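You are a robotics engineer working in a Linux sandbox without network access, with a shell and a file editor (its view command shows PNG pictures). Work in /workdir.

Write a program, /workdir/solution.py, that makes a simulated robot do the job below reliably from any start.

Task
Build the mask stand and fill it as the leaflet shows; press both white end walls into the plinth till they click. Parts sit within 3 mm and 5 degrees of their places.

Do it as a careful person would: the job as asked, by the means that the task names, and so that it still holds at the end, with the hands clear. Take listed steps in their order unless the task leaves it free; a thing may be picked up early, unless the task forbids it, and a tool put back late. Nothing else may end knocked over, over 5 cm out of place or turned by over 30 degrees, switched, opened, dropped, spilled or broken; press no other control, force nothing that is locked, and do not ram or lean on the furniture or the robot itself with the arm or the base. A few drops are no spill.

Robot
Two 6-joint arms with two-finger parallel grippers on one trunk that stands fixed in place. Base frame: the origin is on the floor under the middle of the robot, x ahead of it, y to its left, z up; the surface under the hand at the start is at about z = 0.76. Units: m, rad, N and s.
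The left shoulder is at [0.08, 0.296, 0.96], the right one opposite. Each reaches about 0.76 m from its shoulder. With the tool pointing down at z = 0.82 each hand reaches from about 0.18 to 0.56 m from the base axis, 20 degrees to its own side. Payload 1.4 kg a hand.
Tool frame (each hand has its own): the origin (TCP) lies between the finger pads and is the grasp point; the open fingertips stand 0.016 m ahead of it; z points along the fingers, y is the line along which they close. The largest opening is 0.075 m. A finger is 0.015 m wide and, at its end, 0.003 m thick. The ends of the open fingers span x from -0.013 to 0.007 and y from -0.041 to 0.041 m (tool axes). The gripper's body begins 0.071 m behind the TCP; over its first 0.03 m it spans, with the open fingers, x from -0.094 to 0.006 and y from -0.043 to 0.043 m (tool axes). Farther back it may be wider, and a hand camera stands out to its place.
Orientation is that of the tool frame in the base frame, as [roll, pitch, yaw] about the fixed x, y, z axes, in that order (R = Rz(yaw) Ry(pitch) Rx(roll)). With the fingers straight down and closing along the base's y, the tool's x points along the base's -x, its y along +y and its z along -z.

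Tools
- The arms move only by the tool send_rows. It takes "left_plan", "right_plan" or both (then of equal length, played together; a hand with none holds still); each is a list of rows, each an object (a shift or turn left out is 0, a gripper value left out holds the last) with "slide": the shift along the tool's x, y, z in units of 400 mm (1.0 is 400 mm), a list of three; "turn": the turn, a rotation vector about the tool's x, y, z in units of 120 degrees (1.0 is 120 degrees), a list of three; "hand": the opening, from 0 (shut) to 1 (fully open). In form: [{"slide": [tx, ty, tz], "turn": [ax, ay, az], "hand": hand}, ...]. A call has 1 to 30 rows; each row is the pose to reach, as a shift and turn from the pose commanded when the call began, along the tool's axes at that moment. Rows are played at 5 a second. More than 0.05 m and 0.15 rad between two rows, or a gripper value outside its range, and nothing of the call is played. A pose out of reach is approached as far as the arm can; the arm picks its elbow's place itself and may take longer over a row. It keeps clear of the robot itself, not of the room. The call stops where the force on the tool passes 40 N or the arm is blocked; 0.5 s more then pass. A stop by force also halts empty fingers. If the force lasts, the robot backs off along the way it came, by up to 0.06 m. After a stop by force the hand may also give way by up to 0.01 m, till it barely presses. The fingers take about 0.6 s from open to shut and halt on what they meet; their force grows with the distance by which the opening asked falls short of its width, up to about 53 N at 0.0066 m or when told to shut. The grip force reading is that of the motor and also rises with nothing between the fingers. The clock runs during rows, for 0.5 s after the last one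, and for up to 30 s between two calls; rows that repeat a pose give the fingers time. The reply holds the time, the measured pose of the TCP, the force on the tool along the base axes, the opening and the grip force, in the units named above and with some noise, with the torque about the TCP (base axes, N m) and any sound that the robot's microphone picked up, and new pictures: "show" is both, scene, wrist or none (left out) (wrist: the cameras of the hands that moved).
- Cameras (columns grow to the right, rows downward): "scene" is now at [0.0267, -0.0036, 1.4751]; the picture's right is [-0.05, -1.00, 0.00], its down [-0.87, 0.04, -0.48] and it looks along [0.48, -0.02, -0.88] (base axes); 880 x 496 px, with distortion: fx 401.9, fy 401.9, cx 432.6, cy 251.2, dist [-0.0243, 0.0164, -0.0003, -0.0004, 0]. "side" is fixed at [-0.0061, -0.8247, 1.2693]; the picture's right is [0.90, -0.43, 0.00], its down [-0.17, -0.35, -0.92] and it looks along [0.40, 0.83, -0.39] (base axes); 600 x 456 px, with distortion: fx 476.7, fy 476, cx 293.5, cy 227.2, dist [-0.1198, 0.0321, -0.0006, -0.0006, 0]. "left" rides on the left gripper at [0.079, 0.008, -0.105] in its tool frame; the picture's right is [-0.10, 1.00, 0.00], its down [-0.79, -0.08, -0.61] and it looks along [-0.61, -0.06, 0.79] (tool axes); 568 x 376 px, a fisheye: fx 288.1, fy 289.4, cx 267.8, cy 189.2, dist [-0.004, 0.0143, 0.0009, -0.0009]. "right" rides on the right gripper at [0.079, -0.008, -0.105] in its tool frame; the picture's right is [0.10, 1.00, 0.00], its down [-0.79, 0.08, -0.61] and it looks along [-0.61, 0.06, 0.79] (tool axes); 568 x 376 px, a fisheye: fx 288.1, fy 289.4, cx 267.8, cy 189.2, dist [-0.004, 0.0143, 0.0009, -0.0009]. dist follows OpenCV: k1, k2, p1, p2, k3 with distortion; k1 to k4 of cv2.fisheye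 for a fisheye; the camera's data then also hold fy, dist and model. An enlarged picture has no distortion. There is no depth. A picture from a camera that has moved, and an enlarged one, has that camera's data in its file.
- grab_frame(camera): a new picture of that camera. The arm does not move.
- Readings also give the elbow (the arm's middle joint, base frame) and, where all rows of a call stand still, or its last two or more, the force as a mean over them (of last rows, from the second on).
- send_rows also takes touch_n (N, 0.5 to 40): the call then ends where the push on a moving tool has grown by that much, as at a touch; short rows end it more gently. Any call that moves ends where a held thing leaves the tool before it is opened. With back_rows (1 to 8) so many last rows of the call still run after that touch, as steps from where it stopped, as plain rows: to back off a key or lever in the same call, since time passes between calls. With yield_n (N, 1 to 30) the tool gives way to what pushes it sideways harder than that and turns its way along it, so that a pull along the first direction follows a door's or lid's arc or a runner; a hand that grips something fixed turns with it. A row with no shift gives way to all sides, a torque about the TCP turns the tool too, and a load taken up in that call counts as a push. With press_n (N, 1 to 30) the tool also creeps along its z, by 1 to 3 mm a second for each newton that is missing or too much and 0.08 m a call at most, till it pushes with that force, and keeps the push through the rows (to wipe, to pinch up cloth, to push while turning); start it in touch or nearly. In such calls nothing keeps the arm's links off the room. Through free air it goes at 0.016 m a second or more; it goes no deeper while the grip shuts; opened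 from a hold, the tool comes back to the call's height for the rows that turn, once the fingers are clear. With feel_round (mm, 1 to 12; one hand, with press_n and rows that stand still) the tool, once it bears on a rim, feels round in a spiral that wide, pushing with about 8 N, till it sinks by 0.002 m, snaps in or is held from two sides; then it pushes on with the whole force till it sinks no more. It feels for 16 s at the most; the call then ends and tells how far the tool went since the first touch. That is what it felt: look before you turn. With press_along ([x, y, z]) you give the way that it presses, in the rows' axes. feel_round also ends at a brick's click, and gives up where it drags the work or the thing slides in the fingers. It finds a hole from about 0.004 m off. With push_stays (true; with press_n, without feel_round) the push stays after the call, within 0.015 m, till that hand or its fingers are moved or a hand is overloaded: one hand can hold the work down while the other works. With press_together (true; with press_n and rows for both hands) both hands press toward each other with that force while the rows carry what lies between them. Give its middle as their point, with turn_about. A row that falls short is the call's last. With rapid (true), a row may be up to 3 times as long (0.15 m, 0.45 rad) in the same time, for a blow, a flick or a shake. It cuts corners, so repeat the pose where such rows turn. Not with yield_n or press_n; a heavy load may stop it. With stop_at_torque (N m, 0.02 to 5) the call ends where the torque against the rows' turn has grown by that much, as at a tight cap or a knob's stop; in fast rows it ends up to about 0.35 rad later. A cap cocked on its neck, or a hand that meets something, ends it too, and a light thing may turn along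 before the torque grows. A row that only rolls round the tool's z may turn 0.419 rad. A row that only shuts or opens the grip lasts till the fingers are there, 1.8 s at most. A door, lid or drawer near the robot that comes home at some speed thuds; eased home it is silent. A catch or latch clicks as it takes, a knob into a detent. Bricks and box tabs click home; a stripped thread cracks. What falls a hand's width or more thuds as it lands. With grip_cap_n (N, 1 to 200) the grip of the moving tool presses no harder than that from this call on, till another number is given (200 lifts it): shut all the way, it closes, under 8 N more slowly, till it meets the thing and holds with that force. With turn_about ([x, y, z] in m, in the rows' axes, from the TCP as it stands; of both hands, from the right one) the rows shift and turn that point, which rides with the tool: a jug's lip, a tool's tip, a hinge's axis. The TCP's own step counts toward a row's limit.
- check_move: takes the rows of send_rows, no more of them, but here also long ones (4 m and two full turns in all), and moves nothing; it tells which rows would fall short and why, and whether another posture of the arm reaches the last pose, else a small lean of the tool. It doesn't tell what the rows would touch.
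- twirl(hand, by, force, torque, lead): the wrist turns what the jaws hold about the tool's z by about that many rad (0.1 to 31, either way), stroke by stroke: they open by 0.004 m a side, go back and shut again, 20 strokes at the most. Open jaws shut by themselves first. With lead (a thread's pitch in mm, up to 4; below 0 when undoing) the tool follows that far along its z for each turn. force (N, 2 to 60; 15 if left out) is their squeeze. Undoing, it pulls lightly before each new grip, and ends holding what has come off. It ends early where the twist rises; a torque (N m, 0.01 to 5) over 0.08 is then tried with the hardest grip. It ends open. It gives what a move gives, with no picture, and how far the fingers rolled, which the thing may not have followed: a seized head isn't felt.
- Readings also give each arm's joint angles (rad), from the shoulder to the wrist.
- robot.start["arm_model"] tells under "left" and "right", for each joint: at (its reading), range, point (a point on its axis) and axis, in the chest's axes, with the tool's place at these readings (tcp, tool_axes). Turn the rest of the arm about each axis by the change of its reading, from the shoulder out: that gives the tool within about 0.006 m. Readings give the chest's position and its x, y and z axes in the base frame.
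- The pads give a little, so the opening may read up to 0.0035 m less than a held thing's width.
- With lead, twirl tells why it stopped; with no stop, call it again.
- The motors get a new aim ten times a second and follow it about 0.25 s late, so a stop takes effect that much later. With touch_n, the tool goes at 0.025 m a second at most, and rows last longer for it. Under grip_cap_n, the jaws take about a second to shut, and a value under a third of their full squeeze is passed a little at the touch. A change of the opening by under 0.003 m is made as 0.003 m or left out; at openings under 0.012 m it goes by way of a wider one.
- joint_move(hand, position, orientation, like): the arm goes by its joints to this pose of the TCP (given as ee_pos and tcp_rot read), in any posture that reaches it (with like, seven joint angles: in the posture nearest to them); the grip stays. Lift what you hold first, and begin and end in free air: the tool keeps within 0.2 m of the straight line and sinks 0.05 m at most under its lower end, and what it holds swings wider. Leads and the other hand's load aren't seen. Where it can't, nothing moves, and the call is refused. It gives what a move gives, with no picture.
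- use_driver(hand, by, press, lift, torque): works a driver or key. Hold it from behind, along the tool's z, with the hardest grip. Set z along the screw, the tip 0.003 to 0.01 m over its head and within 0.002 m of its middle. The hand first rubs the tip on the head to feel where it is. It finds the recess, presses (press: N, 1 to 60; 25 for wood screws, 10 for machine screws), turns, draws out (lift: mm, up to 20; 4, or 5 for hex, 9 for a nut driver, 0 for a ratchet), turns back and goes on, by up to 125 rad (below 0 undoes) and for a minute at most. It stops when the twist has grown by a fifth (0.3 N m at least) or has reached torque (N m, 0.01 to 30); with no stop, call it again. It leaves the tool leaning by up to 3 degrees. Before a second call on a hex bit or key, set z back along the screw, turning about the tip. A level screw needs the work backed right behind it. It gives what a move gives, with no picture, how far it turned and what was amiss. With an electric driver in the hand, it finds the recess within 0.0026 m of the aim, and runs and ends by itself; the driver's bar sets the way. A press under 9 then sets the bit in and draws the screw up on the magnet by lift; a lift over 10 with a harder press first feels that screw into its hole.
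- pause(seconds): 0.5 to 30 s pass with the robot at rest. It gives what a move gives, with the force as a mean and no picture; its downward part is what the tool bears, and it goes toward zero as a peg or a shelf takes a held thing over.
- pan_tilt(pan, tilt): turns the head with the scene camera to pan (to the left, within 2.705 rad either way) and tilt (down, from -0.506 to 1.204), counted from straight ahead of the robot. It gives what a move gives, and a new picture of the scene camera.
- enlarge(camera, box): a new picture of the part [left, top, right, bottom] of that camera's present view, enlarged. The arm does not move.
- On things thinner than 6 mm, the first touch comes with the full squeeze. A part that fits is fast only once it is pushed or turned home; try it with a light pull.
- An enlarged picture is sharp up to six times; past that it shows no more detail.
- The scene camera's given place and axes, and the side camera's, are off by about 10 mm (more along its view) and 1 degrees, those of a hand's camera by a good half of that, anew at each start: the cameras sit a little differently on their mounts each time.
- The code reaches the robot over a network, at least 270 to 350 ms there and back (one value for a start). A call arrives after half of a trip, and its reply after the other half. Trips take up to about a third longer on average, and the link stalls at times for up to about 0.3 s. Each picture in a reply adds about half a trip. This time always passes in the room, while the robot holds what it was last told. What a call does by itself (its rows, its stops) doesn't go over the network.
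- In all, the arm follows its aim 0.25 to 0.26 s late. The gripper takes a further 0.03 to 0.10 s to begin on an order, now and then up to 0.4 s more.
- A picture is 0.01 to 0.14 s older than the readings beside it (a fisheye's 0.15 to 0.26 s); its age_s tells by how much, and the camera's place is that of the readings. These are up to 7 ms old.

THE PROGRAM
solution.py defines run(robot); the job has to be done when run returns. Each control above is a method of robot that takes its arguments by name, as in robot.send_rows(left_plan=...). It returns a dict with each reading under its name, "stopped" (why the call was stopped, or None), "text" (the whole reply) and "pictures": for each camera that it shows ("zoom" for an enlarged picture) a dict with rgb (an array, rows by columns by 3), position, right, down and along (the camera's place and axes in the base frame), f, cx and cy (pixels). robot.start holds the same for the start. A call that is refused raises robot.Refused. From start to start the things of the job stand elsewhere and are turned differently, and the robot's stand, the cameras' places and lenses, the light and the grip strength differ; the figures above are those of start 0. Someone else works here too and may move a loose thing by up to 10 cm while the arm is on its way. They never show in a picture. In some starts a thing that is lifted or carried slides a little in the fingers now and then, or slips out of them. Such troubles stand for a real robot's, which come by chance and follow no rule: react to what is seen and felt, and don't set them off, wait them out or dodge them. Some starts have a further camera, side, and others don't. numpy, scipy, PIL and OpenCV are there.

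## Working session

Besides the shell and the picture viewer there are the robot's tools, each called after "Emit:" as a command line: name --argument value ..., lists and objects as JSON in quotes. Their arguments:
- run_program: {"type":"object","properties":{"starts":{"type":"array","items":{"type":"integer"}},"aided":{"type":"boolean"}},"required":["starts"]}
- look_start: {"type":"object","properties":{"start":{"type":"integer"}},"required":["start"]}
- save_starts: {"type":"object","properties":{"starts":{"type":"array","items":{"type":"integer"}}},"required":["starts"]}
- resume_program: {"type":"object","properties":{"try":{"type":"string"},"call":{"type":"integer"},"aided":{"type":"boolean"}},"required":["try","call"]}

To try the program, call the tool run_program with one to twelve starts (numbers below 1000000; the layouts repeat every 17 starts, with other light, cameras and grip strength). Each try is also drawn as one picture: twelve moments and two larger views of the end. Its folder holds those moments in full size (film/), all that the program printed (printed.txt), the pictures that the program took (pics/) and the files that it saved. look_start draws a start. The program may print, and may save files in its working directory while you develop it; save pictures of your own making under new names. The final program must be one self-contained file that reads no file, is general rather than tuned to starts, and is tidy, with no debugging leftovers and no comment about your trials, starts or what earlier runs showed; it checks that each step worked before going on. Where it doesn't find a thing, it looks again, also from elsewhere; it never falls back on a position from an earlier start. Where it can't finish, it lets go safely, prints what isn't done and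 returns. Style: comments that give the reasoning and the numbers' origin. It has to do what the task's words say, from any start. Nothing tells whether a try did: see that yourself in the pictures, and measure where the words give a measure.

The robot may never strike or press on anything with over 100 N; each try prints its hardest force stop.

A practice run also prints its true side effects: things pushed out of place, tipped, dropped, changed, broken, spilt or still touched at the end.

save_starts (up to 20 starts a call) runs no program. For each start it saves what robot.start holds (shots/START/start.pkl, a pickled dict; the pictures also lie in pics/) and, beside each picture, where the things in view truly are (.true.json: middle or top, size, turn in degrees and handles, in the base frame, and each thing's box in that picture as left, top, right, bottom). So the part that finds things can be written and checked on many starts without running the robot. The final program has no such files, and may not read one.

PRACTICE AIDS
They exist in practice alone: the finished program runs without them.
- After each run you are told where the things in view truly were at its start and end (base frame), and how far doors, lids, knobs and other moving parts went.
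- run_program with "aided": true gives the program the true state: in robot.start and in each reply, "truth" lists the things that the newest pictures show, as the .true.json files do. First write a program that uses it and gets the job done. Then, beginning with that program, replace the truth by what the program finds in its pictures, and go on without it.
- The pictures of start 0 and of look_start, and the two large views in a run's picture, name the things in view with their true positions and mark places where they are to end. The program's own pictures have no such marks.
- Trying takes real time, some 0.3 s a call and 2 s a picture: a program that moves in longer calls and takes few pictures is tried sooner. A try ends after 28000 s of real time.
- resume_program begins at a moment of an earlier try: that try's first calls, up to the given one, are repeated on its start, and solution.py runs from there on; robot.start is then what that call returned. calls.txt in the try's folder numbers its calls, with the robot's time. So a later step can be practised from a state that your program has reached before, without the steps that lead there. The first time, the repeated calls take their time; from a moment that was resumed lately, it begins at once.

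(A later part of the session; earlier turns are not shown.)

```bash
cd /workdir; cat src/70_bench.py src/85_survey.py
```

```text
# --------------------------------------------------------------- the bench

class Part(Body):
    """A thing on the table. A part of the stand has a place in the plinth's
    frame, and may go in either way round. It clears the stand at `entry`
    above that place, and meets its close fit at `mouth` (millimetres)."""

    click_force = np.inf  # what it took to click a wall home
    origin = None         # where it was taken from
    drop = 0.0            # how far above its place it is to be let go

    def __init__(self, name, shape, place=None, entry=0, either_way=False, mouth=None):
        super().__init__(name, shape)
        self.place, self.either_way = place, either_way
        self.entry, self.mouth = entry * MM, (mouth or entry) * MM

    @property
    def corners(self):
        ends = np.array(np.meshgrid(*self.shape.bounds.T)).reshape(3, -1).T
        return apply(self.T, ends)


def upright(T, z):
    """The pose stood up straight at a height, facing the same way."""
    return at(*T[:2, 3], z) @ spin(Z, heading(T[:3, 1]) - 90 * DEG)


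class Bench:
    """What is known of the things on the table, and the means to look."""

    HAND_BOX = [120, 0, 420, 200]  # the fingers and all that lies ahead of them
    WIDE_BOX = [70, 0, 470, 265]

    def __init__(self, robot):
        self.robot = Listener(robot)
        self.arms = self.left, self.right = [Arm(self.robot, side)
                                             for side in ("left", "right")]
        self.rng = np.random.default_rng(0)
        self.lens = robot.start["pictures"]["scene"]
        self.head = Body("scene camera", T=camera_pose(self.lens))
        self.board, self.blocks = Part("board", BOARD), Part("blocks", BLOCKS)
        self.leaflet = Part("leaflet", LEAFLET)
        self.leaflet.landmark = False  # its model is rough, and it may get nudged
        self.plinth = Part("plinth", PLINTH)
        self.blocks.carrier, self.blocks.local = self.board, at()
        top = PLINTH_TOP * MM
        self.walls = [Part(f"{side} wall", WALL,
                           at(0, y * MM, SLOT_FLOOR * MM) @ spin(Z, 90 * DEG), 14, True)
                      for side, y in (("left", SLOT_Y), ("right", -SLOT_Y))]
        # The middle grooves begin at the floor of the rail's notch.
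        self.panels = [Part(f"{colour} panel", PANELS[colour], at(x * MM, 0, top), 116,
                            mouth=116 if x else 106)
                       for colour, x in (("blue", GROOVE_X), ("orange", 0),
                                         ("green", -GROOVE_X))]
        self.bundles = [Part(f"{colour} bundle", BUNDLES[colour], at(x * MM, 0, top),
                             entry, True)
                        for colour, x, entry in (("yellow", -GROOVE_X / 2, 62),
                                                 ("blue", GROOVE_X / 2, 116))]
        self.rail = Part("header rail", RAIL, at(z=117 * MM), 21, True, 11)
        self.steps = self.walls, self.panels, self.bundles, [self.rail]
        self.parts = sum(self.steps, [])

    @property
    def things(self):
        every = [self.board, self.blocks, self.plinth, self.leaflet] + self.parts
        return [thing for thing in every if thing.T is not None]

    def other(self, arm):
        return self.left if arm is self.right else self.right

    def holder(self, part):
        return next((arm for arm in self.arms if arm.load is part), None)

    def on_plinth(self, part):
        """Whether a part's middle is known to be over the plinth."""
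        if self.plinth.T is None or part.T is None:
            return False
        middle = apply(inverse(self.plinth.T) @ part.T, part.shape.middle)
        return bool((abs(middle[:2]) < PLINTH.high[:2]).all())

    def obstacles(self, arm, but=(), parked=False):
        """All that an arm has to keep clear of; the other arm as well, unless
        that is going to be parked."""
        sets = [Boxes.riding(thing.T, thing.shape.hull) for thing in self.things
                if thing is not arm.load and thing not in but]
        sets.append(Boxes.riding(at(), FIXTURES))
        # Whatever is piled up beside the board is taken to be 160 mm high on
        # its left and 40 mm on its right.
        if self.board.T is not None:
            sets.append(Boxes.riding(self.board.T, corners_of(
                [(-250, 500, 430, 900, -10, 150), (100, 500, -900, -370, -10, 20)])))
        other = self.other(arm)
        if not parked:
            sets.append(other.boxes(other.hand, other.opening))
        return Boxes.join(sets)

    def travel(self, arm, goal, opening=None):
        """Take the hand to a pose by a clear way."""
        # In free air, the hand rests within 20 mm and 3 degrees of its orders.
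        if arm.adrift or (np.array(apart(arm.order, arm.read)) > (0.035, 6 * DEG)).any():
            arm.regain()
        arm.leftover = np.zeros(6)
        route = Route(arm, self.other(arm), goal, self.obstacles(arm),
                      max(arm.opening, opening or 0))
        arm.follow(route.rows(0.03 if arm.load else 0.045), opening=opening)

    def park(self, arm):
        """Put the arm out of the way and out of the scene camera's view."""
        side = 1 if arm is self.left else -1
        height, tilt = (1.1, 35) if arm.load else (1.03, 15)
        home = (at(0.27, side * 0.47, height) @ spin(Z, side * 35 * DEG)
                @ spin(Y, -tilt * DEG) @ DOWN)
        if apart(arm.hand, home)[0] > 0.05:
            self.travel(arm, home)

    def park_both(self):
        """An arm that the other one hems in gets a second turn."""
        with suppress(Trouble):
            self.park(self.left)
        self.park(self.right)
        self.park(self.left)

    def hand_view(self, arm, box=HAND_BOX):
        reply = self.robot.call("enlarge", camera=arm.side, box=box)
        arm.camera.T = arm.hand @ arm.mount
        view = View(reply["pictures"]["zoom"], arm.camera)
        other = self.other(arm)
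        view.blockers = Boxes.join([
            Boxes.riding(arm.hand, np.vstack([finger_boxes(arm.opening), HAND_BODY])),
            other.boxes(other.hand, other.opening)])
        return view

    def head_view(self, points=None, margin=12):
        """The scene camera's picture, enlarged to fit some points if given."""
        lens = self.lens
        size = np.array(lens["rgb"].shape[1::-1])
        middle = half = size / 2
        if points is not None:
            local = apply(inverse(self.head.T), points)
            rays = local[:, :2] / local[:, 2:]
            rays *= 1 + lens["dist"][0] * np.sum(rays ** 2, 1, keepdims=True)
            pixels = lens["f"] * rays + [lens["cx"], lens["cy"]]
            span = np.ptp(pixels, axis=0) + 2 * margin
            half = size * np.clip(max(span / size), 1 / 6, 1) / 2
            middle = np.clip((pixels.max(0) + pixels.min(0)) / 2, half, size - half)
        box = np.r_[middle - half, middle + half].round().astype(int).tolist()
        reply = self.robot.call("enlarge", camera="scene", box=box)
        view = View(reply["pictures"]["zoom"], self.head)
        view.blockers = Boxes.join([a.boxes(a.hand, a.opening) for a in self.arms])
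        return view

    def board_view(self):
        """The board with a rim round it, a wide one on the far side."""
        return self.head_view(apply(self.board.T, [
            (x, y, z) for x, z in ((-0.19, 0), (0.3, 0.1)) for y in (-0.38, 0.38)]))

    def stand_view(self, part):
        return self.head_view(np.vstack([part.corners, self.plinth.corners]))

    def aim_head(self, view, doubt):
        """Fit the scene camera, which may be off by 10 mm and a degree, and
        with it all known things; these stay on the level they rest on."""
        free = [t for t in self.things if not t.carrier]
        for doubt, tries in ((doubt, 200), (0.2, 30)):
            priors = [self.prior(thing, 7 * doubt) for thing in free]
            fit = Fit([view], self.things, self.things, free + [self.head],
                      priors + [Prior(self.head, self.head.T, 10 * doubt, doubt)], tries)
        return fit

    def calibrate_mount(self, arm, view):
        """Find where the camera sits on the hand, from the open fingers. It
        may be 15 mm off its given place, and 25 mm along its view. The best
        find so far is kept; a true one matches over 80 % of the outline."""
        view.camera, view.blockers = Body("camera"), None
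        camera, fingers = view.camera, Body("fingers", FINGERS, np.eye(4))
        for offset in product((-9, 0, 9), (-9, 0, 9), range(-21, 22, 7)):
            camera.T = arm.given_mount @ at(*np.array(offset) * MM)
            Fit([view], [fingers], [], [camera], [Prior(camera, camera.T, 3, 0.6)], 30)
            share = Fit([view], [fingers], [], [camera],
                        [Prior(camera, arm.given_mount, (6, 6, 10), 0.6)], 0).support()[1]
            if share > arm.mount_match:
                arm.mount_match, arm.mount = share, camera.T
        return arm.mount_match > 0.8

    def locate_hand(self, arm, view):
        """Fit the hand's camera to the things whose poses are known."""
        known = [thing for thing in self.things if thing is not arm.load]
        guess, best = arm.camera.T, (-1, 0, None)
        mm, deg = arm.calibration.doubt(arm.q)
        for attempt, widen in enumerate((1.3, 3, 2, 2)):
            arm.camera.T = guess if attempt < 2 else best[2]
            Fit([view], known, self.things, [arm.camera],
                [Prior(arm.camera, arm.camera.T, widen * mm, widen * deg)],
                200 if attempt or deg > 1 else 40)
            fit = Fit([view], known, self.things, [arm.camera],
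                      [Prior(arm.camera, arm.camera.T, 2, 0.5)], 16)
            count, share = fit.support()
            if share > best[0] + 0.03 * attempt:
                best = share, count, arm.camera.T
            # True fits find three quarters of their edges or more.
            if best[0] > 0.72 or count < 80:
                break
        share, count, arm.camera.T = best
        return share > 0.4 and count > 80

    def prior(self, thing, loose=1):
        """Where a thing should be now, given where it was last seen."""
        T, slide = thing.T, 2 * loose
        if thing.carrier is self.plinth:
            return Prior(thing, thing.local, 1, 0.7, anchor=self.plinth)
        if thing in (self.plinth, self.board):
            return Prior(thing, upright(T, BOARD_Z), (slide, slide, 0.1), (0.03, 0.03, 1))
        for floor in (BOARD_Z, TABLE_Z, BOARD_Z + PLINTH_TOP * MM):
            if T[2, 2] > 0.997 and abs(T[2, 3] - floor) < 4 * MM:
                return Prior(thing, upright(T, floor), (slide, slide, 0.3), (0.2, 0.8, 1))
        corners = thing.corners
        lowest = corners[corners[:, 2] < corners[:, 2].min() + 3 * MM]
        low = lowest.mean(0)
        for floor in (BOARD_Z, TABLE_Z):
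            if abs(low[2] - floor) < 4 * MM:
                # A thing that is propped up may be so at any angle.
                return Prior(thing, at(z=floor - low[2]) @ T, (slide, slide, 0.5),
                             1.5 if len(lowest) > 2 else 5, about=inverse(T) @ at(*low))
        return Prior(thing, T, slide, 1.5)

    def load_prior(self, arm, loose, slide):
        """The pads fix a held part's plane; within that plane it can slide."""
        across = abs(arm.grip[:3, 1]) > 0.7
        return Prior(arm.load, inverse(arm.camera.T) @ arm.load.T,
                     np.where(across, 0.7 * loose, slide),
                     np.where(across, slide, 0.5 * loose), arm.camera, at(*arm.grip[:3, 3]))

    def follow_load(self, arm, views, loose):
        """Look for the held part ever further from where it was in the
        fingers. A farther find has to match clearly better."""
        held = arm.camera.T @ inverse(arm.grip @ arm.mount)
        best = -1, held
        for slide in (2, 5, 10, 10):
            arm.load.T = held if slide < 10 else best[1]
            share = Fit(views, [arm.load], self.things, [arm.load],
                        [self.load_prior(arm, loose, slide)], 15 * slide).support()[1]
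            if share > best[0] + 0.05:
                best = share, arm.load.T
        arm.load.T = best[1]

    def look(self, arm, focus=(), overhead=None, loose=1):
        """Look with the hand's camera, and with the scene camera at the
        points given; update the hand, its load and the things in focus."""
        views = [self.hand_view(arm)]
        if not self.locate_hand(arm, views[0]):
            arm.camera.T = arm.hand @ arm.mount
        free = [arm.camera] + list(focus)
        priors = [Prior(arm.camera, arm.camera.T, 2, 0.5)]
        priors += [self.prior(thing) for thing in focus]
        if overhead is not None:
            views.append(self.head_view(overhead))
            free.append(self.head)
            priors.append(Prior(self.head, self.head.T, 0.5, 0.05))
        if arm.load:
            self.follow_load(arm, views, loose)
            free.append(arm.load)
            priors.append(self.load_prior(arm, 1, 2))
        fit = Fit(views, self.things, self.things, free, priors)
        arm.saw_hand_at(arm.camera.T @ inverse(arm.mount), fit.support()[1] > 0.5)
        if arm.load:
            arm.grip = inverse(arm.load.T) @ arm.hand
        return fit


# ---------------------------------------------------------------- surveying

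def identify(bench, thing, view):
    """Search one view for a thing. Its pose is set, or left None."""
    thing.T = None
    board, is_part = bench.board, thing in bench.parts
    rolls = [0, 90 * DEG] if is_part else [LEAFLET_LEAN * (thing is bench.leaflet)]
    near = ((bench.plinth, 0.06) if thing is board
            else None if board.T is None else (board, 0.2 if is_part else 0.3))
    search = Search(view, thing, bench.things, board)
    bodies = [view.camera, bench.plinth, thing]
    before = best = [body.T for body in bodies]
    highest = 0
    for guess in search.candidates(rolls, near, bench.rng):
        set_poses(bodies, before[:2] + [guess])
        if thing is board:
            fit = bench.aim_head(view, 1)
        else:
            riders = [t for t in bench.things if thing in (t, t.carrier)]
            fit = Fit([view], riders, bench.things, [thing], [bench.prior(thing)])
        (count, share), (odds, hue) = fit.support(), search.judge(thing.T)
        print("cand", thing.name, count, "%.2f %.0f %.2f" % (share, odds, hue), thing.T[:3, 3] / MM)
        # Real finds reach at least a third more than these limits.
        if (count > 45 and share > (0.6 if is_part else 0.45) and hue > 0.3
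                and odds > 28 and odds * share * hue > highest):
            highest, best = odds * share * hue, [body.T for body in bodies]
    set_poses(bodies, best)
    return highest > 0


def look_at(bench, arm, target):
    """Hold the open hand well above all parts, its camera on a point."""
    bearing = heading(target - arm.chain.shoulder)
    hands = np.array([at(*target) @ spin(Z, bearing + yaw * DEG) @ spin(Y, -tilt * DEG)
                      @ DOWN @ at(0.045, 0, -0.23)
                      for yaw in (0, -25, 25) for tilt in (20, 30, 10, 40, 0)])
    bench.park(bench.other(arm))
    costs = awkwardness(arm, hands, arm.WIDEST, bench.obstacles(arm), 15 * MM)
    if costs.min() == np.inf:
        raise Trouble(f"the {arm.side} hand can't look there")
    bench.travel(arm, hands[np.argmin(costs + 0.02 * np.arange(len(hands)))], arm.WIDEST)


def find_board(bench):
    """Find the plinth, the board under it and the leaflet behind them; turn
    the head if they are not in view."""
    for aim in (None, (0, 1.0), (0.4, 0.9), (-0.4, 0.9), (0, 0.7)):
        if aim:
            reply = bench.robot.call("pan_tilt", pan=aim[0], tilt=aim[1])
            bench.lens = reply["pictures"]["scene"]
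            bench.head.T = camera_pose(bench.lens)
        view = bench.head_view()
        if identify(bench, bench.plinth, view) and identify(bench, bench.board, view):
            identify(bench, bench.leaflet, view)
            return
    raise Trouble("the plinth and its board are not to be seen")


def get_ready(bench):
    """Find everything, and learn how cameras and arms sit in the room."""
    bench.park_both()
    find_board(bench)
    view = bench.board_view()
    bench.aim_head(view, 0.3)
    for part in bench.panels + bench.walls + bench.bundles + [bench.rail]:
        identify(bench, part, view)
    bench.aim_head(view, 0.2)
    for arm, side in zip(bench.arms, (1, -1)):
        for y in (0.06, 0.14, 0):
            with suppress(Trouble):
                look_at(bench, arm, apply(bench.plinth.T, [0, side * y, 0]))
                if bench.calibrate_mount(arm, bench.hand_view(arm)):
                    break
        bench.look(arm, [bench.plinth])


def drop_stale(bench, view):
    """Follow the loose things that have shifted, and forget those that are
    gone. What is mostly hidden tells nothing."""
    for thing in [bench.plinth] + bench.parts:
        if thing.T is None or thing.carrier or bench.holder(thing):
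            continue
        seen = [t for t in bench.things if thing in (t, t.carrier)]
        for prior in (Prior(thing, thing.T, 0.01, 0.01), bench.prior(thing, 2)):
            fit = Fit([view], seen, bench.things, [thing], [prior])
            count, share = fit.support()
            if share > 0.6 or count < 30 or shows(fit, thing, 0.6):
                break
        else:
            print("stale", thing.name, count, share)
            thing.T = None


def survey(bench):
    """Bring all poses up to date. What the scene camera can't find is looked
    for with the hands' cameras, along both sides of the board."""
    bench.park_both()
    view = bench.board_view()
    drop_stale(bench, view)

    def search(view):
        for thing in [bench.plinth] + bench.parts:
            if thing.local is None:
                identify(bench, thing, view)
        return all(thing.local is not None for thing in [bench.plinth] + bench.parts)

    if search(view):
        return
    for x, y in ((0, -0.3), (0.17, -0.1), (0.17, 0.1), (0.05, 0.28), (-0.1, 0.05), (-0.15, -0.2)):
        arm = bench.left if y > 0 else bench.right
        if arm.load:
            continue
        with suppress(Trouble):
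            look_at(bench, arm, apply(bench.board.T, [x, y, 0]))
            bench.look(arm)
            if search(bench.hand_view(arm, bench.WIDE_BOX)):
                return
```

```bash
cd /workdir; cat src/55_search.py src/35_parts.py
```

```text
# --------------------------------------------------------------- searching

# Colours are log(red / green), log(blue / green) and log(green) of a lit face,
# less those of the grey board; that takes out the camera's cast and exposure.
# Each thing has one for its broad faces and one for the rest.
WHITE = [(0.01, -0.02, 0.6)] * 2
TINTS = {"board": [(0, 0, 0)] * 2, "plinth": [(0.19, -0.38, 0.35)] * 2,
         "blue panel": [(-0.05, 0.42, -0.45)] * 2,
         "orange panel": [(0.49, -0.41, 0)] * 2,
         "green panel": [(-0.42, -0.22, 0.1)] * 2,
         "blue bundle": [(-0.16, 0.06, 0.5), (-0.03, -0.02, 0.5)],
         "yellow bundle": [(0.08, -0.48, 0.5), (0.03, -0.16, 0.55)]}


class Search:
    """Finds one thing anywhere in a view. Random resting poses are scored by
    the edges and colours that they explain and the known things don't, and
    the best are varied till they are close enough for a Fit."""

    BINS = 8  # directions of edges

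    def __init__(self, view, thing, known, board):
        self.view, self.thing, self.shape = view, thing, thing.shape
        self.board = board.T
        self.eye = view.camera.T[:3, 3]
        self.pixel = (TABLE_Z - self.eye[2]) / self.rays([view.size / 2])[0, 2] / view.f
        # The scene camera's error shows the more, the larger the thing is.
        self.blurs = (np.repeat([7, 5, 3.5, 2.2, 1.4], 2) * MM
                      * max(1, self.shape.size.max() / 0.3))
        self.weigh_colours([t for t in known if t is not board])
        self.weigh_edges(known)
        self.sample_shape()

    def rays(self, pixels):
        flat = (pixels - self.view.centre) / self.view.f
        return np.c_[flat, np.ones(len(flat))] @ self.view.camera.T[:3, :3].T

    def depth_of(self, sets):
        """How far the nearest of some boxes is at each pixel."""
        width, height = self.view.size // 4
        pixels = np.indices((width, height)).T.reshape(-1, 2) * 4 + 1.5
        share = Boxes.join(sets).crossed(self.eye + 2 * self.rays(pixels), self.eye)
        depth = np.where(share > 0, 2 * (1 - share), np.inf).reshape(height, width)
        return cv2.resize(depth, self.view.size, interpolation=cv2.INTER_NEAREST)

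    def hue_fit(self, tint, slack=0.08, burnt=False):
        """Shade and glare wash a hue out, but hardly change it otherwise.
        Channels that are burnt out may be as bright as the tint calls for."""
        strength, way = np.linalg.norm(tint[:2]), unit(np.add(tint[:2], 1e-6))
        off = np.insert(self.colours[..., :2] - tint[:2], 1, 0, axis=2)
        off = np.where(burnt, off.max(2, keepdims=True), off)
        miss = (off[..., ::2] - off[..., 1:2]) @ np.c_[way, way[::-1] * [1, -1]]
        miss /= slack + strength * np.array([0.25, 0.08])
        return np.exp(-0.5 * np.sum(miss ** 2, 2) ** 2)

    def weigh_colours(self, solids):
        rgb = cv2.GaussianBlur(self.view.rgb, (0, 0), 1.2)
        log = np.log(rgb + 4)
        self.colours = (log - log[..., 1:2] * [1, 0, 1])[..., [0, 2, 1]]
        self.depth = self.depth_of([self.view.blockers] + [
            Boxes.riding(t.T, t.shape.hull) for t in solids])
        self.taken = np.isfinite(self.depth)
        grey = (self.hue_fit((0, 0), 0.15) > 0.5) & ~self.taken
        if self.board is None:
            self.colours[..., 2] = 0
        else:
            on_board = self.depth_of([Boxes.riding(self.board, BOARD.hull)])
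            grey &= np.isfinite(on_board)
            self.depth = np.minimum(self.depth, on_board)
        if grey.any():
            self.colours -= np.median(self.colours[grey], 0)
        if self.board is not None:
            self.taken |= (self.hue_fit((0, 0)) > 0.5) & (abs(self.colours[..., 2]) < 0.3)
        self.tints = np.array(TINTS.get(self.thing.name, WHITE))
        burnt = rgb > 240
        if self.thing.name in TINTS:  # what is all burnt out passes only for white
            burnt &= rgb.min(2, keepdims=True) < 230
        self.hues = np.array([self.hue_fit(tint, burnt=burnt) for tint in self.tints])

    def weigh_edges(self, known):
        """For each blur and direction, the log odds that a pixel lies on a
        thing's edge: one is found there 8 times in 10, against the rate at
        which such edges lie about in that part of the picture."""
        gx, gy = self.view.slopes
        level = 8 * (1.2 + self.view.grain)
        found = cv2.Canny(np.int16(8 * gx), np.int16(8 * gy), level, 2 * level,
                          L2gradient=True)
        explained = np.zeros_like(found)
        for thing in known:
            marks = Marks(self.view, thing, [(t.shape, t.T) for t in known])
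            for pixel, run in zip(marks.pixels, marks.normals[:, ::-1] * [5, -5]):
                cv2.line(explained, np.int32(pixel - run), np.int32(pixel + run), 1, 4)
        found[explained > 0] = 0
        doubled = np.arctan2(2 * np.sum(gx * gy, 2), np.sum(gx * gx - gy * gy, 2))
        odds = {blur: [] for blur in self.blurs}
        for k in range(self.BINS):
            along = abs(wrapped(doubled - 2 * np.pi * k / self.BINS)) < 5 / self.BINS
            far = self.pixel * cv2.distanceTransform(
                np.uint8(~along | (found == 0)), cv2.DIST_L2, 3)
            for blur, maps in odds.items():
                hit = np.exp(-0.5 * np.minimum(far / blur, 9) ** 2)
                usual = np.clip(cv2.blur(hit, (61, 61)), 0.15, 0.8)
                maps.append(hit * np.log(0.8 / usual)
                            + (1 - hit) * (1 - explained) * np.log(0.3 / (1.1 - usual)))
        self.edge_odds = {blur: np.float32(maps) for blur, maps in odds.items()}

    def sample_shape(self):
        """About 110 points on the edges and 80 on the faces."""
        shape = self.shape
        self.stride = max(len(shape.rank) * shape.SPACING / 110, 8 * MM)
        self.edge = np.flatnonzero(shape.convex
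                                   & (shape.rank < shape.SPACING / self.stride))
        areas = np.prod(shape.size) / shape.size
        axes = np.repeat([0, 1, 2], np.ceil(80 * areas / areas.sum()).astype(int))
        steps = np.arange(len(axes))
        self.normals = np.eye(3)[axes] * (-1) ** steps[:, None]
        even = np.outer(steps // 2, [0.8192, 0.671, 0.5497]) % 1 - 0.5
        self.spots = shape.size * np.where(self.normals, self.normals / 2, 0.9 * even)
        self.patch = min(2 * areas.sum() / len(axes), 500 * MM ** 2)
        self.kinds = np.minimum(axes, 1)

    def poses(self, guesses):
        """Turns and middles for guesses of x, y, yaw, pitch and roll (about
        the thing's length). Each is let down till it rests."""
        R = Rotation.from_euler("ZXY", guesses[:, 2:]).as_matrix()
        middles = np.c_[guesses[:, :2], np.zeros(len(R))]
        points = self.edge_points(R, middles)
        floor = TABLE_Z
        if self.board is not None:
            local = apply(inverse(self.board), points)
            over = (abs(local[..., :2]) < BOARD.high[:2] - MM).all(2)
            floor = floor + over * BOARD_THICK * MM
        middles[:, 2] = (floor - points[..., 2]).max(1)
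        return R, middles

    def edge_points(self, R, middles):
        local = self.shape.points[self.edge] - self.shape.middle
        return local @ R.transpose(0, 2, 1) + middles[:, None]

    def read(self, points):
        """The pixels of points, exact and whole, and whether they show."""
        pixels, depth = self.view.project(points)
        seen = self.view.holds(pixels)
        col, row = np.moveaxis(np.int32(pixels * seen[..., None] + 0.5), -1, 0)
        return pixels, row, col, seen & (depth < self.depth[row, col] + 4 * MM)

    def score(self, R, middles, blur):
        """The log odds of each pose, where 10 mm of edge or 200 square
        millimetres of face count as one look; and the share of its faces that
        has the right colour."""
        shape, edge, turned = self.shape, self.edge, R.transpose(0, 2, 1)
        toward = unit(((self.eye - middles)[:, None] @ R)[:, 0])
        points = self.edge_points(R, middles)
        pixels, row, col, seen = self.read(points)
        run = self.view.project(points + MM * shape.along[edge] @ turned)[0] - pixels
        way = np.arctan2(run[..., 0], -run[..., 1]) * self.BINS / np.pi
        odds = self.edge_odds[blur][np.int32(way.round()) % self.BINS, row, col]
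        a, b = toward @ shape.face_a[edge].T, toward @ shape.face_b[edge].T
        seen &= np.maximum(a, b) > 0.05
        # An edge between two visible faces of one colour often fails to show.
        odds = np.where(np.minimum(a, b) > 0.05, np.maximum(odds, -0.3), odds)
        length = np.sqrt(1.001 - (toward @ shape.along[edge].T) ** 2) * self.stride
        total = np.sum(odds * seen * length, 1) / (10 * MM)
        total[points[..., 0].min(1) < TABLE_EDGE] = -np.inf
        if self.board is not None:
            # What has its middle beside the board hardly stays clear of the table.
            beside = (abs(apply(inverse(self.board), middles)) > BOARD.high)[:, :2].any(1)
            total -= 15 * (beside & (points[..., 2].min(1) > TABLE_Z + 3 * MM))
        # Wood grain can pass for a part that lies flat, and few of them do.
        total -= 15 * (R[:, 2, 2] < 0.8)
        _, row, col, seen = self.read(self.spots @ turned + middles[:, None])
        # A face that is turned from the ceiling's light is darker.
        dark = self.tints[self.kinds, 2] - self.colours[row, col, 2]
        fit = self.hues[self.kinds, row, col] * (dark > -0.45) * (
            dark < 1.05 - 0.7 * R[:, 2] @ self.normals.T)
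        area = np.maximum(toward @ self.normals.T, 0) * self.patch * seen
        odds = fit * ~self.taken[row, col] - 0.7 * (1 - fit)
        return (total + np.sum(odds * area, 1) / (200 * MM ** 2),
                np.sum(fit * area, 1) / (area.sum(1) + 1e-9))

    def scores(self, guesses, blur):
        return np.concatenate([self.score(*self.poses(some), blur)[0] for some
                               in np.array_split(guesses, len(guesses) // 1000 + 1)])

    def first_guesses(self, rolls, near, rng, count=100000):
        """Put middles where the picture has the thing's colour; if `near`
        is given, no farther than so much from that thing's outline."""
        size = self.shape.size
        width = int(np.median(size) / self.pixel / 2) + 1
        chance = cv2.blur(self.hues[0] * ~self.taken, (width, width)).ravel().clip(1e-4)
        picks = rng.choice(len(chance), count, p=chance / chance.sum())
        rays = self.rays(np.stack(np.divmod(picks, self.view.size[0])[::-1], 1))
        roll = rng.choice(rolls, count)
        drop = BOARD_Z + (size[2] * np.cos(roll) + size[0] * np.sin(roll)) / 2 - self.eye[2]
        middles = self.eye + rays * (drop / np.minimum(rays[:, 2], -0.01))[:, None]
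        keep = (middles[:, 0] > TABLE_EDGE) & (np.linalg.norm(middles[:, :2], axis=1) < 1)
        if near:
            thing, far = near
            beyond = abs(apply(inverse(thing.T), middles)) - thing.shape.high
            keep &= beyond[:, :2].max(1) < far
        yaw = rng.uniform(-np.pi, np.pi, count)
        return np.c_[middles[:, :2], yaw, 0 * yaw, roll][keep][:20000]

    def candidates(self, rolls, near, rng):
        """The few best poses for a thing that rests at one of these rolls.
        With more than one, it may also be propped up askew."""
        rolls, tumbles = np.array(rolls), len(rolls) > 1
        guesses = self.first_guesses(rolls, near, rng)
        if not len(guesses):
            return []
        scores = self.scores(guesses, self.blurs[0])
        for blur, keep in zip(self.blurs, np.geomspace(300, 30, 10).astype(int)):
            kept = guesses[np.argsort(-scores)[:keep]]
            spread = blur * np.array([1.3, 1.3, 2 / self.shape.size[1],
                                      8 * tumbles, 25 * tumbles])
            varied = kept[:, None] + rng.normal(0, spread, (len(kept), 20, 5))
            varied[:, 0] = kept
            # Some are laid flat again, and one has its top and foot swapped.
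            flat = rolls[abs(kept[:, 4:] - rolls).argmin(1), None]
            varied[:, 1:8, 3], varied[:, 1:8, 4] = 0, flat
            varied[:, 8] = np.where(flat > 1, kept * [1, 1, 1, -1, -1]
                                    + [0, 0, np.pi, 0, np.pi], kept)
            tried = self.scores(varied.reshape(-1, 5), blur).reshape(len(kept), -1)
            tried -= 4 * (varied[..., 3] != 0)  # few things rest askew
            guesses, scores = varied[np.arange(len(kept)), tried.argmax(1)], tried.max(1)
        best = []
        for R, middle in zip(*self.poses(guesses[np.argsort(-scores)])):
            T = pose(R, middle) @ at(*-self.shape.middle)
            T = T @ HALF_TURN if T[0, 0] < 0 and T[2, 2] > 0.95 else T
            if not any(alike(T, other) for other in best):
                best.append(T)
        return best[:4]

    def judge(self, T):
        T = T[None] @ at(*self.shape.middle)
        return [value[0] for value in self.score(T[:, :3, :3], T[:, :3, 3], self.blurs[-1])]


def alike(A, B):
    """Whether two poses are nearly the same, one maybe turned end for end."""
    return any((np.array(apart(A, C)) < (20 * MM, 15 * DEG)).all()
               for C in (B, B @ HALF_TURN))


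def bundle_shape(long, high):
    """A bundle has a 32 mm paper band round its middle, and white hems that
    take up 7.5 % of its faces along the top and the foot."""
    prints = []
    for side in (-1, 1):
        prints.append([(-13, 16 * side, high), (13, 16 * side, high), Z])
        for x in (-16, 16):
            prints.append([(x, 16 * side, 4), (x, 16 * side, high - 4), X * x / 16])
            prints += [[(x, 18 * side, z), (x, (long / 2 - 4) * side, z), X * x / 16]
                       for z in (0.075 * high, 0.925 * high)]
    return Shape([block(32, long, 0, high)], radius=2, prints=prints)


# The parts, measured by fitting these models to close-ups. Each stands on its
# origin, with its thickness along x and its length along y.
SLOT_Y, SLOT_FLOOR, PLINTH_TOP = 98, 8, 22
GROOVE_X = 47
PLINTH = Shape([block(128, 232, 0, PLINTH_TOP)],
               [block(113, 15, SLOT_FLOOR, PLINTH_TOP, y=y)
                for y in (-SLOT_Y, SLOT_Y)])
WALL = Shape([block(14, 112, 0, 130)],
             [block(4, 5.2, 14, 130, x, y)
              for x in (-5, 5) for y in (-GROOVE_X, 0, GROOVE_X)]
             + [block(14, 13.2, 120, 130)])
RAIL = Shape([block(12, 236, 0, 44)],
             [block(12, 15.2, 0, 11, y=y) for y in (-SLOT_Y, SLOT_Y)])
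PANELS = {colour: Shape([block(4, 189, 0, high)])
          for colour, high in (("blue", 70), ("orange", 58), ("green", 46))}
BUNDLES = {"blue": bundle_shape(175, 92), "yellow": bundle_shape(150, 85)}
# The parts board has its origin in the middle of its top. Its wooden blocks
# are the panels' rack and the holders for the walls and the rail.
BOARD_THICK = 10.5
BOARD = Shape([block(310, 680, -BOARD_THICK, 0)])
BLOCKS = Shape(
    [(x0, x1, y - 8, y + 8, 0, 16) for y in (175, 300)
     for x0, x1 in ((-134, -117.5), (-112.5, -62.5), (-57.5, -7.5), (-2.5, 14))]
    + [(-75, -45, y0, y1, 0, 16) for y0, y1 in ((-182.5, -166.5), (-267.5, -197.5))]
    + [block(14, 16, 0, 16, x, y) for x in (88.5, 115.5) for y in (-160, -260)],
    radius=1)
TABLE_Z, TABLE_EDGE = 0.76, 0.15
BOARD_Z = TABLE_Z + BOARD_THICK * MM
# The outline of the fully open fingers, as the hand's own camera shows it.
FINGERS = Wire([[(x, side * (37.5 + y), z) for x, y, z in points]
                for side in (-1, 1) for points in (
                    ((7, 1.8, 15.2), (7, 6.4, -11.3), (6, 19, -41)),
                    ((6.1, -0.7, 16.2), (-3.8, -0.9, 15.8), (-13, -0.6, 6.8)))])
# The leaflet leans back by 27 degrees on an easel; its origin is at its foot.
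LEAFLET = Shape([(0, 3, -210, 210, 0, 297)])
LEAFLET_LEAN = 27 * DEG
```

```bash
cd /workdir; cat src/60_arm.py src/65_route.py; sed -n 30,75p runs/053_start140/log.txt | cut -c1-220
```

```text
# ---------------------------------------------------------------- the arms

class Trouble(Exception):
    """A step did not work out."""


class Listener:
    """The robot's controls, with an ear for the walls' catches: each takes
    with a snap and springs with a pop."""

    def __init__(self, robot):
        self.controls, self.start = robot, robot.start
        self.sounds = []  # those since the list was last cleared
        self.latched = 0  # how many catches hold

    def call(self, control, **arguments):
        try:
            reply = getattr(self.controls, control)(**arguments)
        except self.controls.Refused as refusal:
            raise Trouble(f"{control} was refused ({refusal})") from refusal
        for sound in re.findall("snap|pop", " ".join(re.findall("heard: (.*)", reply["text"]))):
            self.sounds.append(sound)
            self.latched = np.clip(self.latched + (1 if sound == "snap" else -1), 0, 2)
        return reply


class Calibration:
    """Where the hand truly is, given its readings.

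    The readings err by millimetres and degrees. The hand's camera shows the
    true pose; a shift of the base, offsets of the joints and a shift of the
    tool are fitted to all that it has shown.
    """

    SPREAD = np.r_[np.array([12, 12, 3]) * MM, np.array([0.3, 0.3, 1]) * DEG,
                   np.array([1, 1, 1, 2, 2, 3]) * DEG,
                   np.ones(3) * 2 * MM, np.ones(3) * 1.5 * DEG]
    NOISE = np.r_[np.ones(3) * 1.5 * MM, np.ones(3) * 0.35 * DEG]

    def __init__(self, chain):
        self.chain = chain
        self.held, self.pull = np.diag(self.SPREAD ** -2), np.zeros(18)
        self.base, self.offsets, self.tool = np.eye(4), np.zeros(6), np.eye(4)

    def hands(self, q):
        return self.base @ self.chain.forward(q + self.offsets) @ self.tool

    def solve(self, hands):
        """As Chain.solve, for true poses of the hand."""
        q, links = self.chain.solve(inverse(self.base) @ hands
                                    @ inverse(self.tool))
        return q - self.offsets, apply(self.base, links)

    def slopes(self, q):
        T = self.chain.forward(q)[0]
        base = np.eye(6)
        base[:3, 3:] = np.cross(T[:3, 3], np.eye(3))
        return np.c_[base, self.chain.jacobian(q), np.kron(np.eye(2), T[:3, :3])]

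    def learn(self, q, hand):
        A = self.slopes(q) / self.NOISE[:, None]
        known = np.linalg.solve(self.held, self.pull)
        miss = gap(self.hands(q)[0], hand) / self.NOISE
        self.held += A.T @ A
        self.pull += A.T @ (miss + A @ known)
        base, self.offsets, tool = np.linalg.solve(self.held, self.pull).reshape(3, 6)
        self.base, self.tool = nudged(np.eye(4), base), nudged(np.eye(4), tool)

    def doubt(self, q):
        """How many millimetres and degrees the estimate may be off."""
        A = self.slopes(q)
        spread = np.sqrt(np.diag(A @ np.linalg.solve(self.held, A.T))
                         + self.NOISE ** 2)
        return spread[:3].max() / MM, spread[3:].max() / DEG


class Arm:
    """One arm, moved by true poses of its hand."""

    # Friction lets each joint rest this far (rad) either side of its aim. A
    # tremor of twice that, fading out, leaves the tool within half a
    # millimetre. Shoulder and elbow swing against each other to keep it small.
    TREMOR = np.array([4.5, 12, -10.5, 13, 9, 8]) * 1e-3
    FADE = np.linspace(2.4, 0.8, 10)
    STIFFNESS = np.array([80.0, 80, 80, 10, 10, 10])  # N m per rad
    WIDEST = 75 * MM

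    def __init__(self, robot, side):
        self.robot, self.side = robot, side
        start = robot.start
        chest = pose(np.array(start["chest axes"]).T, start["chest position"])
        self.chain = Chain(start["arm_model"][side], chest)
        self.calibration = Calibration(self.chain)
        self.note(start)
        self.given_mount = inverse(self.read) @ camera_pose(start["pictures"][side])
        self.mount, self.mount_match = self.given_mount, 0.0
        self.camera = Body(side + " camera")
        self.order = self.read      # the pose last commanded
        self.adrift = True          # ... which is only a guess at times
        self.sag = np.zeros(6)      # aim less reading of the joints, at rest
        self.leftover = np.zeros(6)  # what the calibration misses just here
        self.load = self.grip = None  # the held part, and the hand in its frame
        self.width = 0.0            # of the part, between the fingers
        self.play_room = 0.0        # how far each finger may open from it

    def note(self, reply):
        self.reply = reply
        angles = Rotation.from_euler("xyz", reply[self.side + "_tcp_rot"])
        self.read = pose(angles.as_matrix(), reply[self.side + "_ee_pos"])
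        self.q = self.chain.solve(self.read)[0][0]
        self.opening = reply[self.side + "_gripper_width"]

    @property
    def hand(self):
        return nudged(self.calibration.hands(self.q)[0], self.leftover)

    def holds(self):
        """Whether the fingers stand as far apart as the load is wide there.
        The pads give by up to 3.5 mm."""
        return max(self.width - 5 * MM, 0.4 * MM) < self.opening < self.width + 4 * MM

    def saw_hand_at(self, hand, surely):
        if surely:
            self.calibration.learn(self.q, hand)
        self.leftover = gap(self.calibration.hands(self.q)[0], hand)

    def joints(self, hands):
        return self.calibration.solve(
            np.array([nudged(T, -self.leftover) for T in hands]))[0]

    def spare(self, hands):
        return self.chain.spare(self.calibration.solve(np.asarray(hands))[0])

    def bend(self, force, point):
        """How far each joint, and with them a point that rides with the hand,
        yields to a force on that point. To push with a force, the joints'
        aims have to lead by just as much."""
        q = self.q + self.calibration.offsets
        J, tool = self.chain.jacobian(q), self.calibration.base @ self.chain.forward(q)[0]
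        J = J[:3] + np.cross(J[3:].T, point - tool[:3, 3]).T
        turns = force @ J / self.STIFFNESS
        return turns, turns @ J.T

    def boxes(self, hands, opening, as_read=False):
        """The arm from the middle of its upper link on, at each pose of the
        hand: where it truly is, or else where its readings put it."""
        hands = np.reshape(hands, (-1, 4, 4))
        q, links = self.calibration.solve(hands)
        if as_read:
            hands = self.chain.forward(q)
            links = self.chain.solve(hands)[1]
        elbow, wrist, cross = links.transpose(1, 0, 2)
        hinge = unit(np.cross(Z, cross - self.chain.points[0]))
        # The wrist's link runs 0.0735 m down and 0.04 m back to the crossing;
        # the sideways hinge's motor sticks out 0.1 m ahead of that.
        outward = rotated(unit(wrist - cross), hinge,
                          np.array(90 * DEG + np.arctan2(0.04, 0.0735)))
        links = (((self.chain.shoulder + elbow) / 2, elbow, 0.04),
                 (elbow, wrist, 0.036), (wrist, cross, 0.04),
                 (cross, cross + 0.07 * outward, 0.034))
        sets = [Boxes.riding(hands, hand_boxes(opening))]
        for start, end, half in links:
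            along = unit(end - start)
            axes = np.stack([along, hinge, np.cross(along, hinge)], 2)
            halves = np.full(start.shape, half)
            halves[:, 0] = np.linalg.norm(end - start, axis=1) / 2 + 0.8 * half
            sets.append(Boxes((start + end)[:, None] / 2, axes[:, None],
                              halves[:, None]))
        return Boxes.join(sets)

    def gap_to(self, hands, other, there, opening):
        """The least gap to the other arm with its hand there. The robot's own
        guard goes by the readings, and stops the arms where these boxes
        overlap by about 10 mm; so that gap counts too."""
        return min(self.boxes(hands, opening, as_read).clearance(
            other.boxes(there, opening, as_read)).min() + 0.01 * as_read
            for as_read in (False, True))

    def play(self, aims, opening=None, **options):
        """Send rows of joint aims."""
        low, high = self.chain.limits.T
        orders = []
        for T in self.chain.forward(np.clip(aims, low + 0.004, high - 0.004)):
            orders += line(([self.order] + orders)[-1], T, 0.048, 0.145)
        for first in range(0, len(orders), 30):
            rows = []
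            for T in orders[first:first + 30]:
                step = inverse(self.order) @ T
                rows.append({"slide": (step[:3, 3] / 0.4).tolist(),
                             "turn": (turn_vector(step) / (120 * DEG)).tolist()})
                if opening is not None:
                    rows[-1]["hand"] = float(np.clip(opening / self.WIDEST, 0, 1))
            self.note(self.robot.call("send_rows", **{self.side + "_plan": rows}, **options))
            self.order = T
            if self.load:
                self.load.T = self.hand @ inverse(self.grip)
            if self.reply["stopped"] or "out of reach" in self.reply["text"]:
                self.order, self.adrift = self.read, True
                raise Trouble(f"the {self.side} arm was stopped: "
                              f"{self.reply['stopped'] or 'out of reach'}")

    def regain(self):
        """Make the commanded pose known again, by an order in the base frame.
        That is refused next to the other arm; the guess has to do there."""
        q = np.clip(self.q + self.sag, *(self.chain.limits + [0.02, -0.02]).T)
        T = self.chain.forward(q)[0]
        angles = Rotation.from_matrix(T[:3, :3]).as_euler("xyz")
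        with suppress(Trouble):
            self.note(self.robot.call(
                "joint_move", hand=self.side, position=T[:3, 3].tolist(),
                orientation=angles.tolist(), like=np.insert(q, 2, 0).tolist()))
            self.adrift = bool(self.reply["stopped"])
            self.order = self.read if self.adrift else T

    def follow(self, q, tremor=0.0, free=True, **options):
        """Go through joint angles, trembling on the way if asked, and settle
        at the last. If that is in free air, the sag is noted."""
        sizes = np.r_[np.full(len(q), tremor), self.FADE, 0]
        sizes *= (-1) ** np.arange(len(sizes))[::-1]
        q = np.vstack([q] + [q[-1]] * (len(self.FADE) + 1))
        self.play(q + self.sag + np.outer(sizes, self.TREMOR), **options)
        if free:
            self.sag += 0.45 * np.clip(q[-1] - self.q, -0.02, 0.02)

    def creep(self, q, start=None):
        """Go through joint angles with no tremor, which would shake what the
        hand touches. Instead, each moving joint's aim leads by its friction.
        A hand that is pushing starts from its aim, not from where it is."""
        way = np.vstack([self.q if start is None else start, q, q[-1], q[-1]])
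        lead = np.clip((way[3:] - way[:-3]) / 0.004, -1, 1) * abs(self.TREMOR)
        self.play(np.vstack([q + lead, q[-1] + lead[-1]]) + self.sag)

    def glide(self, goal, pace=0.012, **options):
        """Move the hand along a straight line, so many metres to a row."""
        hands = line(self.hand, goal, pace, pace * 4)
        if self.spare(hands).min() < -0.01:
            raise Trouble(f"the {self.side} arm can't reach that far")
        self.follow(self.joints(hands), **options)

    def set_opening(self, opening, **options):
        aim = self.chain.solve(self.order)[0]
        self.play(np.repeat(aim, 3, 0), opening, **options)


# ------------------------------------------------------------------ routes

SWING = np.array([0.5, 0.5, 0.4, 0.25, 0.2, 0.12])  # tool's metres per rad


class Route:
    """A way for an arm from where it is to a pose of its hand: the shortest
    one through random postures that keeps clear, checked lazily."""

    # Fast moves stray by up to 10 mm and slow ones by half of that.
    MARGINS = (25 * MM, 14 * MM)

    def __init__(self, arm, other, goal, obstacles, opening):
        self.arm, self.goal = arm, goal
        self.obstacles, self.opening = obstacles, opening
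        self.guarded = other.boxes(other.hand, other.opening, as_read=True)
        self.ends = np.vstack([arm.q, arm.joints([goal])])
        if arm.chain.spare(self.ends)[1] < -0.01:
            raise Trouble(f"the {arm.side} arm can't reach that far")
        self.end_room = self.room(self.ends)
        self.rng = np.random.default_rng(0)
        for self.margin in self.MARGINS:
            self.corners = self.search()
            if self.corners is not None:
                return
        raise Trouble(f"the {arm.side} arm finds no clear way")

    def room(self, q):
        """For each posture, the gap to all obstacles, and the gap between the
        arms as the robot's guard sees it."""
        arm = self.arm
        hands = arm.calibration.hands(q)
        boxes = [arm.boxes(hands, self.opening)]
        if arm.load:
            boxes.append(Boxes.riding(hands @ inverse(arm.grip),
                                      arm.load.shape.bounds))
        return np.c_[Boxes.join(boxes).clearance(self.obstacles),
                     arm.boxes(hands, self.opening, as_read=True).clearance(self.guarded)]

    def clear(self, q):
        """The ends may be close to things; from there on the gap has to grow."""
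        away = np.linalg.norm((q[:, None] - self.ends) * SWING, axis=2, keepdims=True)
        needed = (self.end_room - 0.25 * abs(self.end_room) - MM + 0.1 * away).min(1)
        return (self.room(q) >= np.minimum(needed, (self.margin, 5 * MM))).all(1)

    @staticmethod
    def between(a, b):
        count = int(np.linalg.norm((b - a) * SWING) / 0.01) + 2
        return np.linspace(a, b, count)

    def exits(self):
        """Postures on straight lines from both ends, to get out of narrows."""
        hands = []
        for T in (self.arm.hand, self.goal):
            across = unit(T[:3, 1] * [1, 1, 0])
            ways = [Z] + [unit(rotated(across, Z, np.array(k * 90 * DEG)) + rise * Z)
                          for k in range(4) for rise in (0, 1)]
            hands += [shifted(T, far * way) for way in ways for far in (0.035, 0.07, 0.11)]
        return self.arm.joints(hands)

    def postures(self, spread, count=200):
        """Poses above the straight way, and postures scattered round them."""
        arm, start, (first, last) = self.arm, self.arm.hand, self.ends
        shares = np.clip(self.rng.uniform(-0.5, 1.5, count), 0, 1)
        lifts = self.rng.uniform(0, 0.2, count)
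        step = gap(start, self.goal)
        q = arm.joints([shifted(nudged(start, share * step), lift * Z)
                        for share, lift in zip(shares, lifts)])
        lost = arm.chain.spare(q) < -0.5
        q[lost] = first + np.outer(shares[lost], last - first)
        q += self.rng.normal(0, spread, q.shape) / np.maximum(SWING, 0.4)
        return np.clip(q, *(arm.chain.limits + [0.06, -0.06]).T)

    def passable(self, a, b):
        return self.clear(self.between(a, b)).all()

    def search(self):
        if self.passable(*self.ends):
            return self.ends
        nodes, checked = self.ends, {}
        for spread in (0, 0.01, 0.04, 0.1, 0.2):
            more = self.postures(spread) if spread else self.exits()
            more = more[self.arm.chain.spare(more) > 0.05]
            nodes = np.vstack([nodes, more[self.clear(more)][:70]])
            lengths = np.linalg.norm((nodes[:, None] - nodes) * SWING, axis=2)
            near = lengths.argsort(1).argsort(1) <= 12
            lengths *= near | near.T
            for _ in range(300):
                for leg, good in checked.items():
                    lengths[leg] *= good
                before = shortest_path(lengths, indices=0, return_predecessors=True)[1]
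                way = [1]
                while way[0] > 0:
                    way.insert(0, before[way[0]])
                if way[0] < 0:
                    break
                legs = list(zip(way, way[1:]))
                for a, b in legs:
                    if (a, b) not in checked:
                        checked[a, b] = checked[b, a] = self.passable(nodes[a], nodes[b])
                if all(checked[leg] for leg in legs):
                    return self.shortened(nodes[way])
        return None

    def shortened(self, corners):
        if len(corners) <= 2:
            return corners
        k = next((k for k in range(len(corners) - 1, 1, -1)
                  if self.passable(corners[0], corners[k])), 1)
        return np.vstack([corners[:1], self.shortened(corners[k:])])

    def rows(self, pace):
        """Joint angles row by row: slow at the corners and where it is tight."""
        rows = []
        for a, b in zip(self.corners, self.corners[1:]):
            q = self.between(a, b)
            gone = np.linalg.norm((q - a) * SWING, axis=1)
            ramp = np.sqrt(0.02 * (np.minimum(gone, gone[-1] - gone) + 0.003))
            tight = np.maximum(1.5 * (self.room(q)[:, 0] - 7 * MM), 0.007)
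            speed = np.minimum(np.minimum(ramp, tight), pace)
            time = np.r_[0, np.cumsum(np.diff(gone) / np.minimum(speed[1:], speed[:-1]))]
            ticks = np.linspace(0, time[-1], int(time[-1]) + 2)[1:]
            rows.append(a + np.outer(np.interp(ticks, time, np.linspace(0, 1, len(q))), b - a))
        return np.vstack(rows)
11 l f q [-0.65  0.03  1.6   1.28  1.58 -0.01] move [-1139   195  -550   647    48    54] err [ 4  3 -2  1  3  1] sag [ 0 -1 -2  0  1  0] [0.8 -0.3 -0.3 | 0.1 0.2 -0.2] 
13 r f q [ 0.57 -0.13  2.12  0.63  1.59  0.02] move [1252  -64  440 -636   29   86] err [ 1  2  1  4  5 -1] sag [-1 -1 -1  0 -2  1] [-0.7 -1.0 -1.2 | -0.4 0.2 -0.0] 
15 r 1132 0.76 0 0.57333 -0.12520 2.11579 0.63409 1.58557 0.01614 -0.78038 -0.46194 0.42144 0.30289 -0.38232 0.88581 0.26300 -0.14189 -0.49481 0.04412 -0.86788 0.94568
  [15] look r d[-23.2 -11.6 -0.3 | 2.5 1.3 -4.1] all:1132/0.76 plinth:201/0.92  0.5s
checkpoint 015 call 15
== t=68 ['left wall']
16 r f q [-0.59 -0.01  1.62  1.27  1.59 -0.06] move [-1161   119  -497   634     5   -82] err [-1  1  0  0  0  2] sag [ 0 -1 -1  0 -2  0] [-0.2 -0.2 -0.5 | 0.1 0.1 -0.2] 
checkpoint 017 call 17
== t=77 ['left wall']
plan left wall 2.1
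19 r f q [ 0.21 -0.02  2.2   0.1   1.74  0.06] move [  796   -15   578 -1163   148   124] err [ 3 -1  4 -6  1 -1] sag [-2 -1 -3  2 -2  1] [-0.1 0.9 -0.3 | -0.1 -0.2 0.1] 
21 r 1356 0.82 0 0.20966 -0.02111 2.20102 0.09855 1.73970 0.05934 -0.64280 0.00381 0.76602 0.43461 0.00576 0.99998 -0.00014 -0.24950 -0.76601 0.00432 -0.64282 0.94271
  [21] look r d[-1.2 3.0 -0.5 | 0.2 0.2 0.2] all:1356/0.82 leftwal:619/0.89  0.4s
22 r f q [ 0.2   0.11  2.36 -0.2   1.74  0.05] move [  -9  132  153 -289    2   -5] err [ 0  1  1 -6 -2  1] sag [-1 -1 -3  5 -1  0] [0.7 0.4 0.2 | 0.2 -0.2 0.0] 
23 r 806 0.76 0 0.20019 0.11187 2.35555 -0.19649 1.73916 0.05466 -0.63701 0.00903 0.77081 0.43705 0.00407 0.99996 -0.00834 -0.25310 -0.77085 -0.00217 -0.63701 0.87911
  [23] look r d[0.8 -0.1 -0.5 | -0.3 -0.0 0.0] all:806/0.76 leftwal:580/0.79  0.4s
26 r f q [ 0.2   0.05  2.3  -0.04  1.74  0.06] move [  0 -72 -65 137   0   0] err [-1  6  7 20 -1  1] sag [-1 -4 -7 -4 -1  0] [-6.2 -1.4 -7.9 | -0.3 1.9 -0.0] foot [427.3 -255.3 793.1 | 0.0 0.0 0.0]
28 r 1522 0.81 1 0.19914 0.04526 2.29793 -0.03914 1.73781 0.05542 -0.66283 0.00794 0.74873 0.42941 0.00796 0.99996 -0.00356 -0.25556 -0.74873 0.00359 -0.66287 0.90166
  [28] look r d[-1.3 -1.0 0.3 | 0.6 0.1 0.1] all:1522/0.81 leftwal:786/0.84  grip[-0.5 0.2 2.7 | 2.0 0.1 0.4] sd[0.2 0.1 0.2 | 0.1 0.1 0.0] 1.6s
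drop 0
  [30] stopped in row 21 (right hand): the arm was blocked; the commanded pose is now the measured one
30 r f q [0.82 0.96 0.73 1.15 2.57 0.4 ] move [  722   940 -1554   855   473   590] err [-101  -21  -12  337  355 -244] sag [-1 -4 -7 -4 -1  0] [18.7 -143.6 34.3 | -35.6 0.4 -5.6] foot [472.9 -98.7 867.0 | 0.0 0.0 0.0]
trouble the right arm was stopped: stopped in row 21 (right hand): the arm was blocked; the commanded pose is now the measured one
checkpoint 034 call 34
== t=121 ['left wall']
36 r f q [-0.6  -0.25  1.61  1.16  1.6  -0.07] move [-1410 -1204   874     8  -968  -470] err [-2 -2 -1  2  2 -1] sag [ 0 -3 -6 -5 -2  0] [-0.9 -0.4 0.5 | -0.1 0.0 -0.1] foot [248.4 -455.3 992.4 | 0.0 0.0 0.0]
stale plinth 169 0.3254437869822485
stale blue panel 60 0.4666666666666667
stale orange panel 56 0.42857142857142855
stale green panel 54 0.5740740740740741
stale yellow bundle 71 0.49295774647887325
stale blue bundle 98 0.24489795918367346
stale header rail 120 0.5916666666666667
cand plinth 153 0.97 249 0.85 [456.8  105.94 770.5 ]
cand blue panel 68 0.84 57 0.57 [503.25 346.91 770.51]
cand orange panel 82 0.80 69 0.77 [ 752.76 -265.3   758.29]
cand orange panel 77 0.78 64 0.80 [ 739.26 -250.83  772.15]
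cand green panel 63 0.87 43 0.58 [392.69 349.94 770.5 ]
cand yellow bundle 59 0.86 33 0.58 [566.11 346.9  770.52]
cand blue bundle 81 0.90 51 0.64 [640.35 245.11 770.51]
cand header rail 108 0.96 80 0.95 [336.09 -57.29 770.48]
cand header rail 108 0.79 54 0.95 [336.73 -25.56 770.5 ]
cand header rail 91 0.92 47 0.96 [357.37 -72.92 768.61]
cand header rail 76 0.95 48 0.98 [355.33 -44.91 773.13]
trouble no hand gets a good grip on the left wall
checkpoint 040 call 40
```

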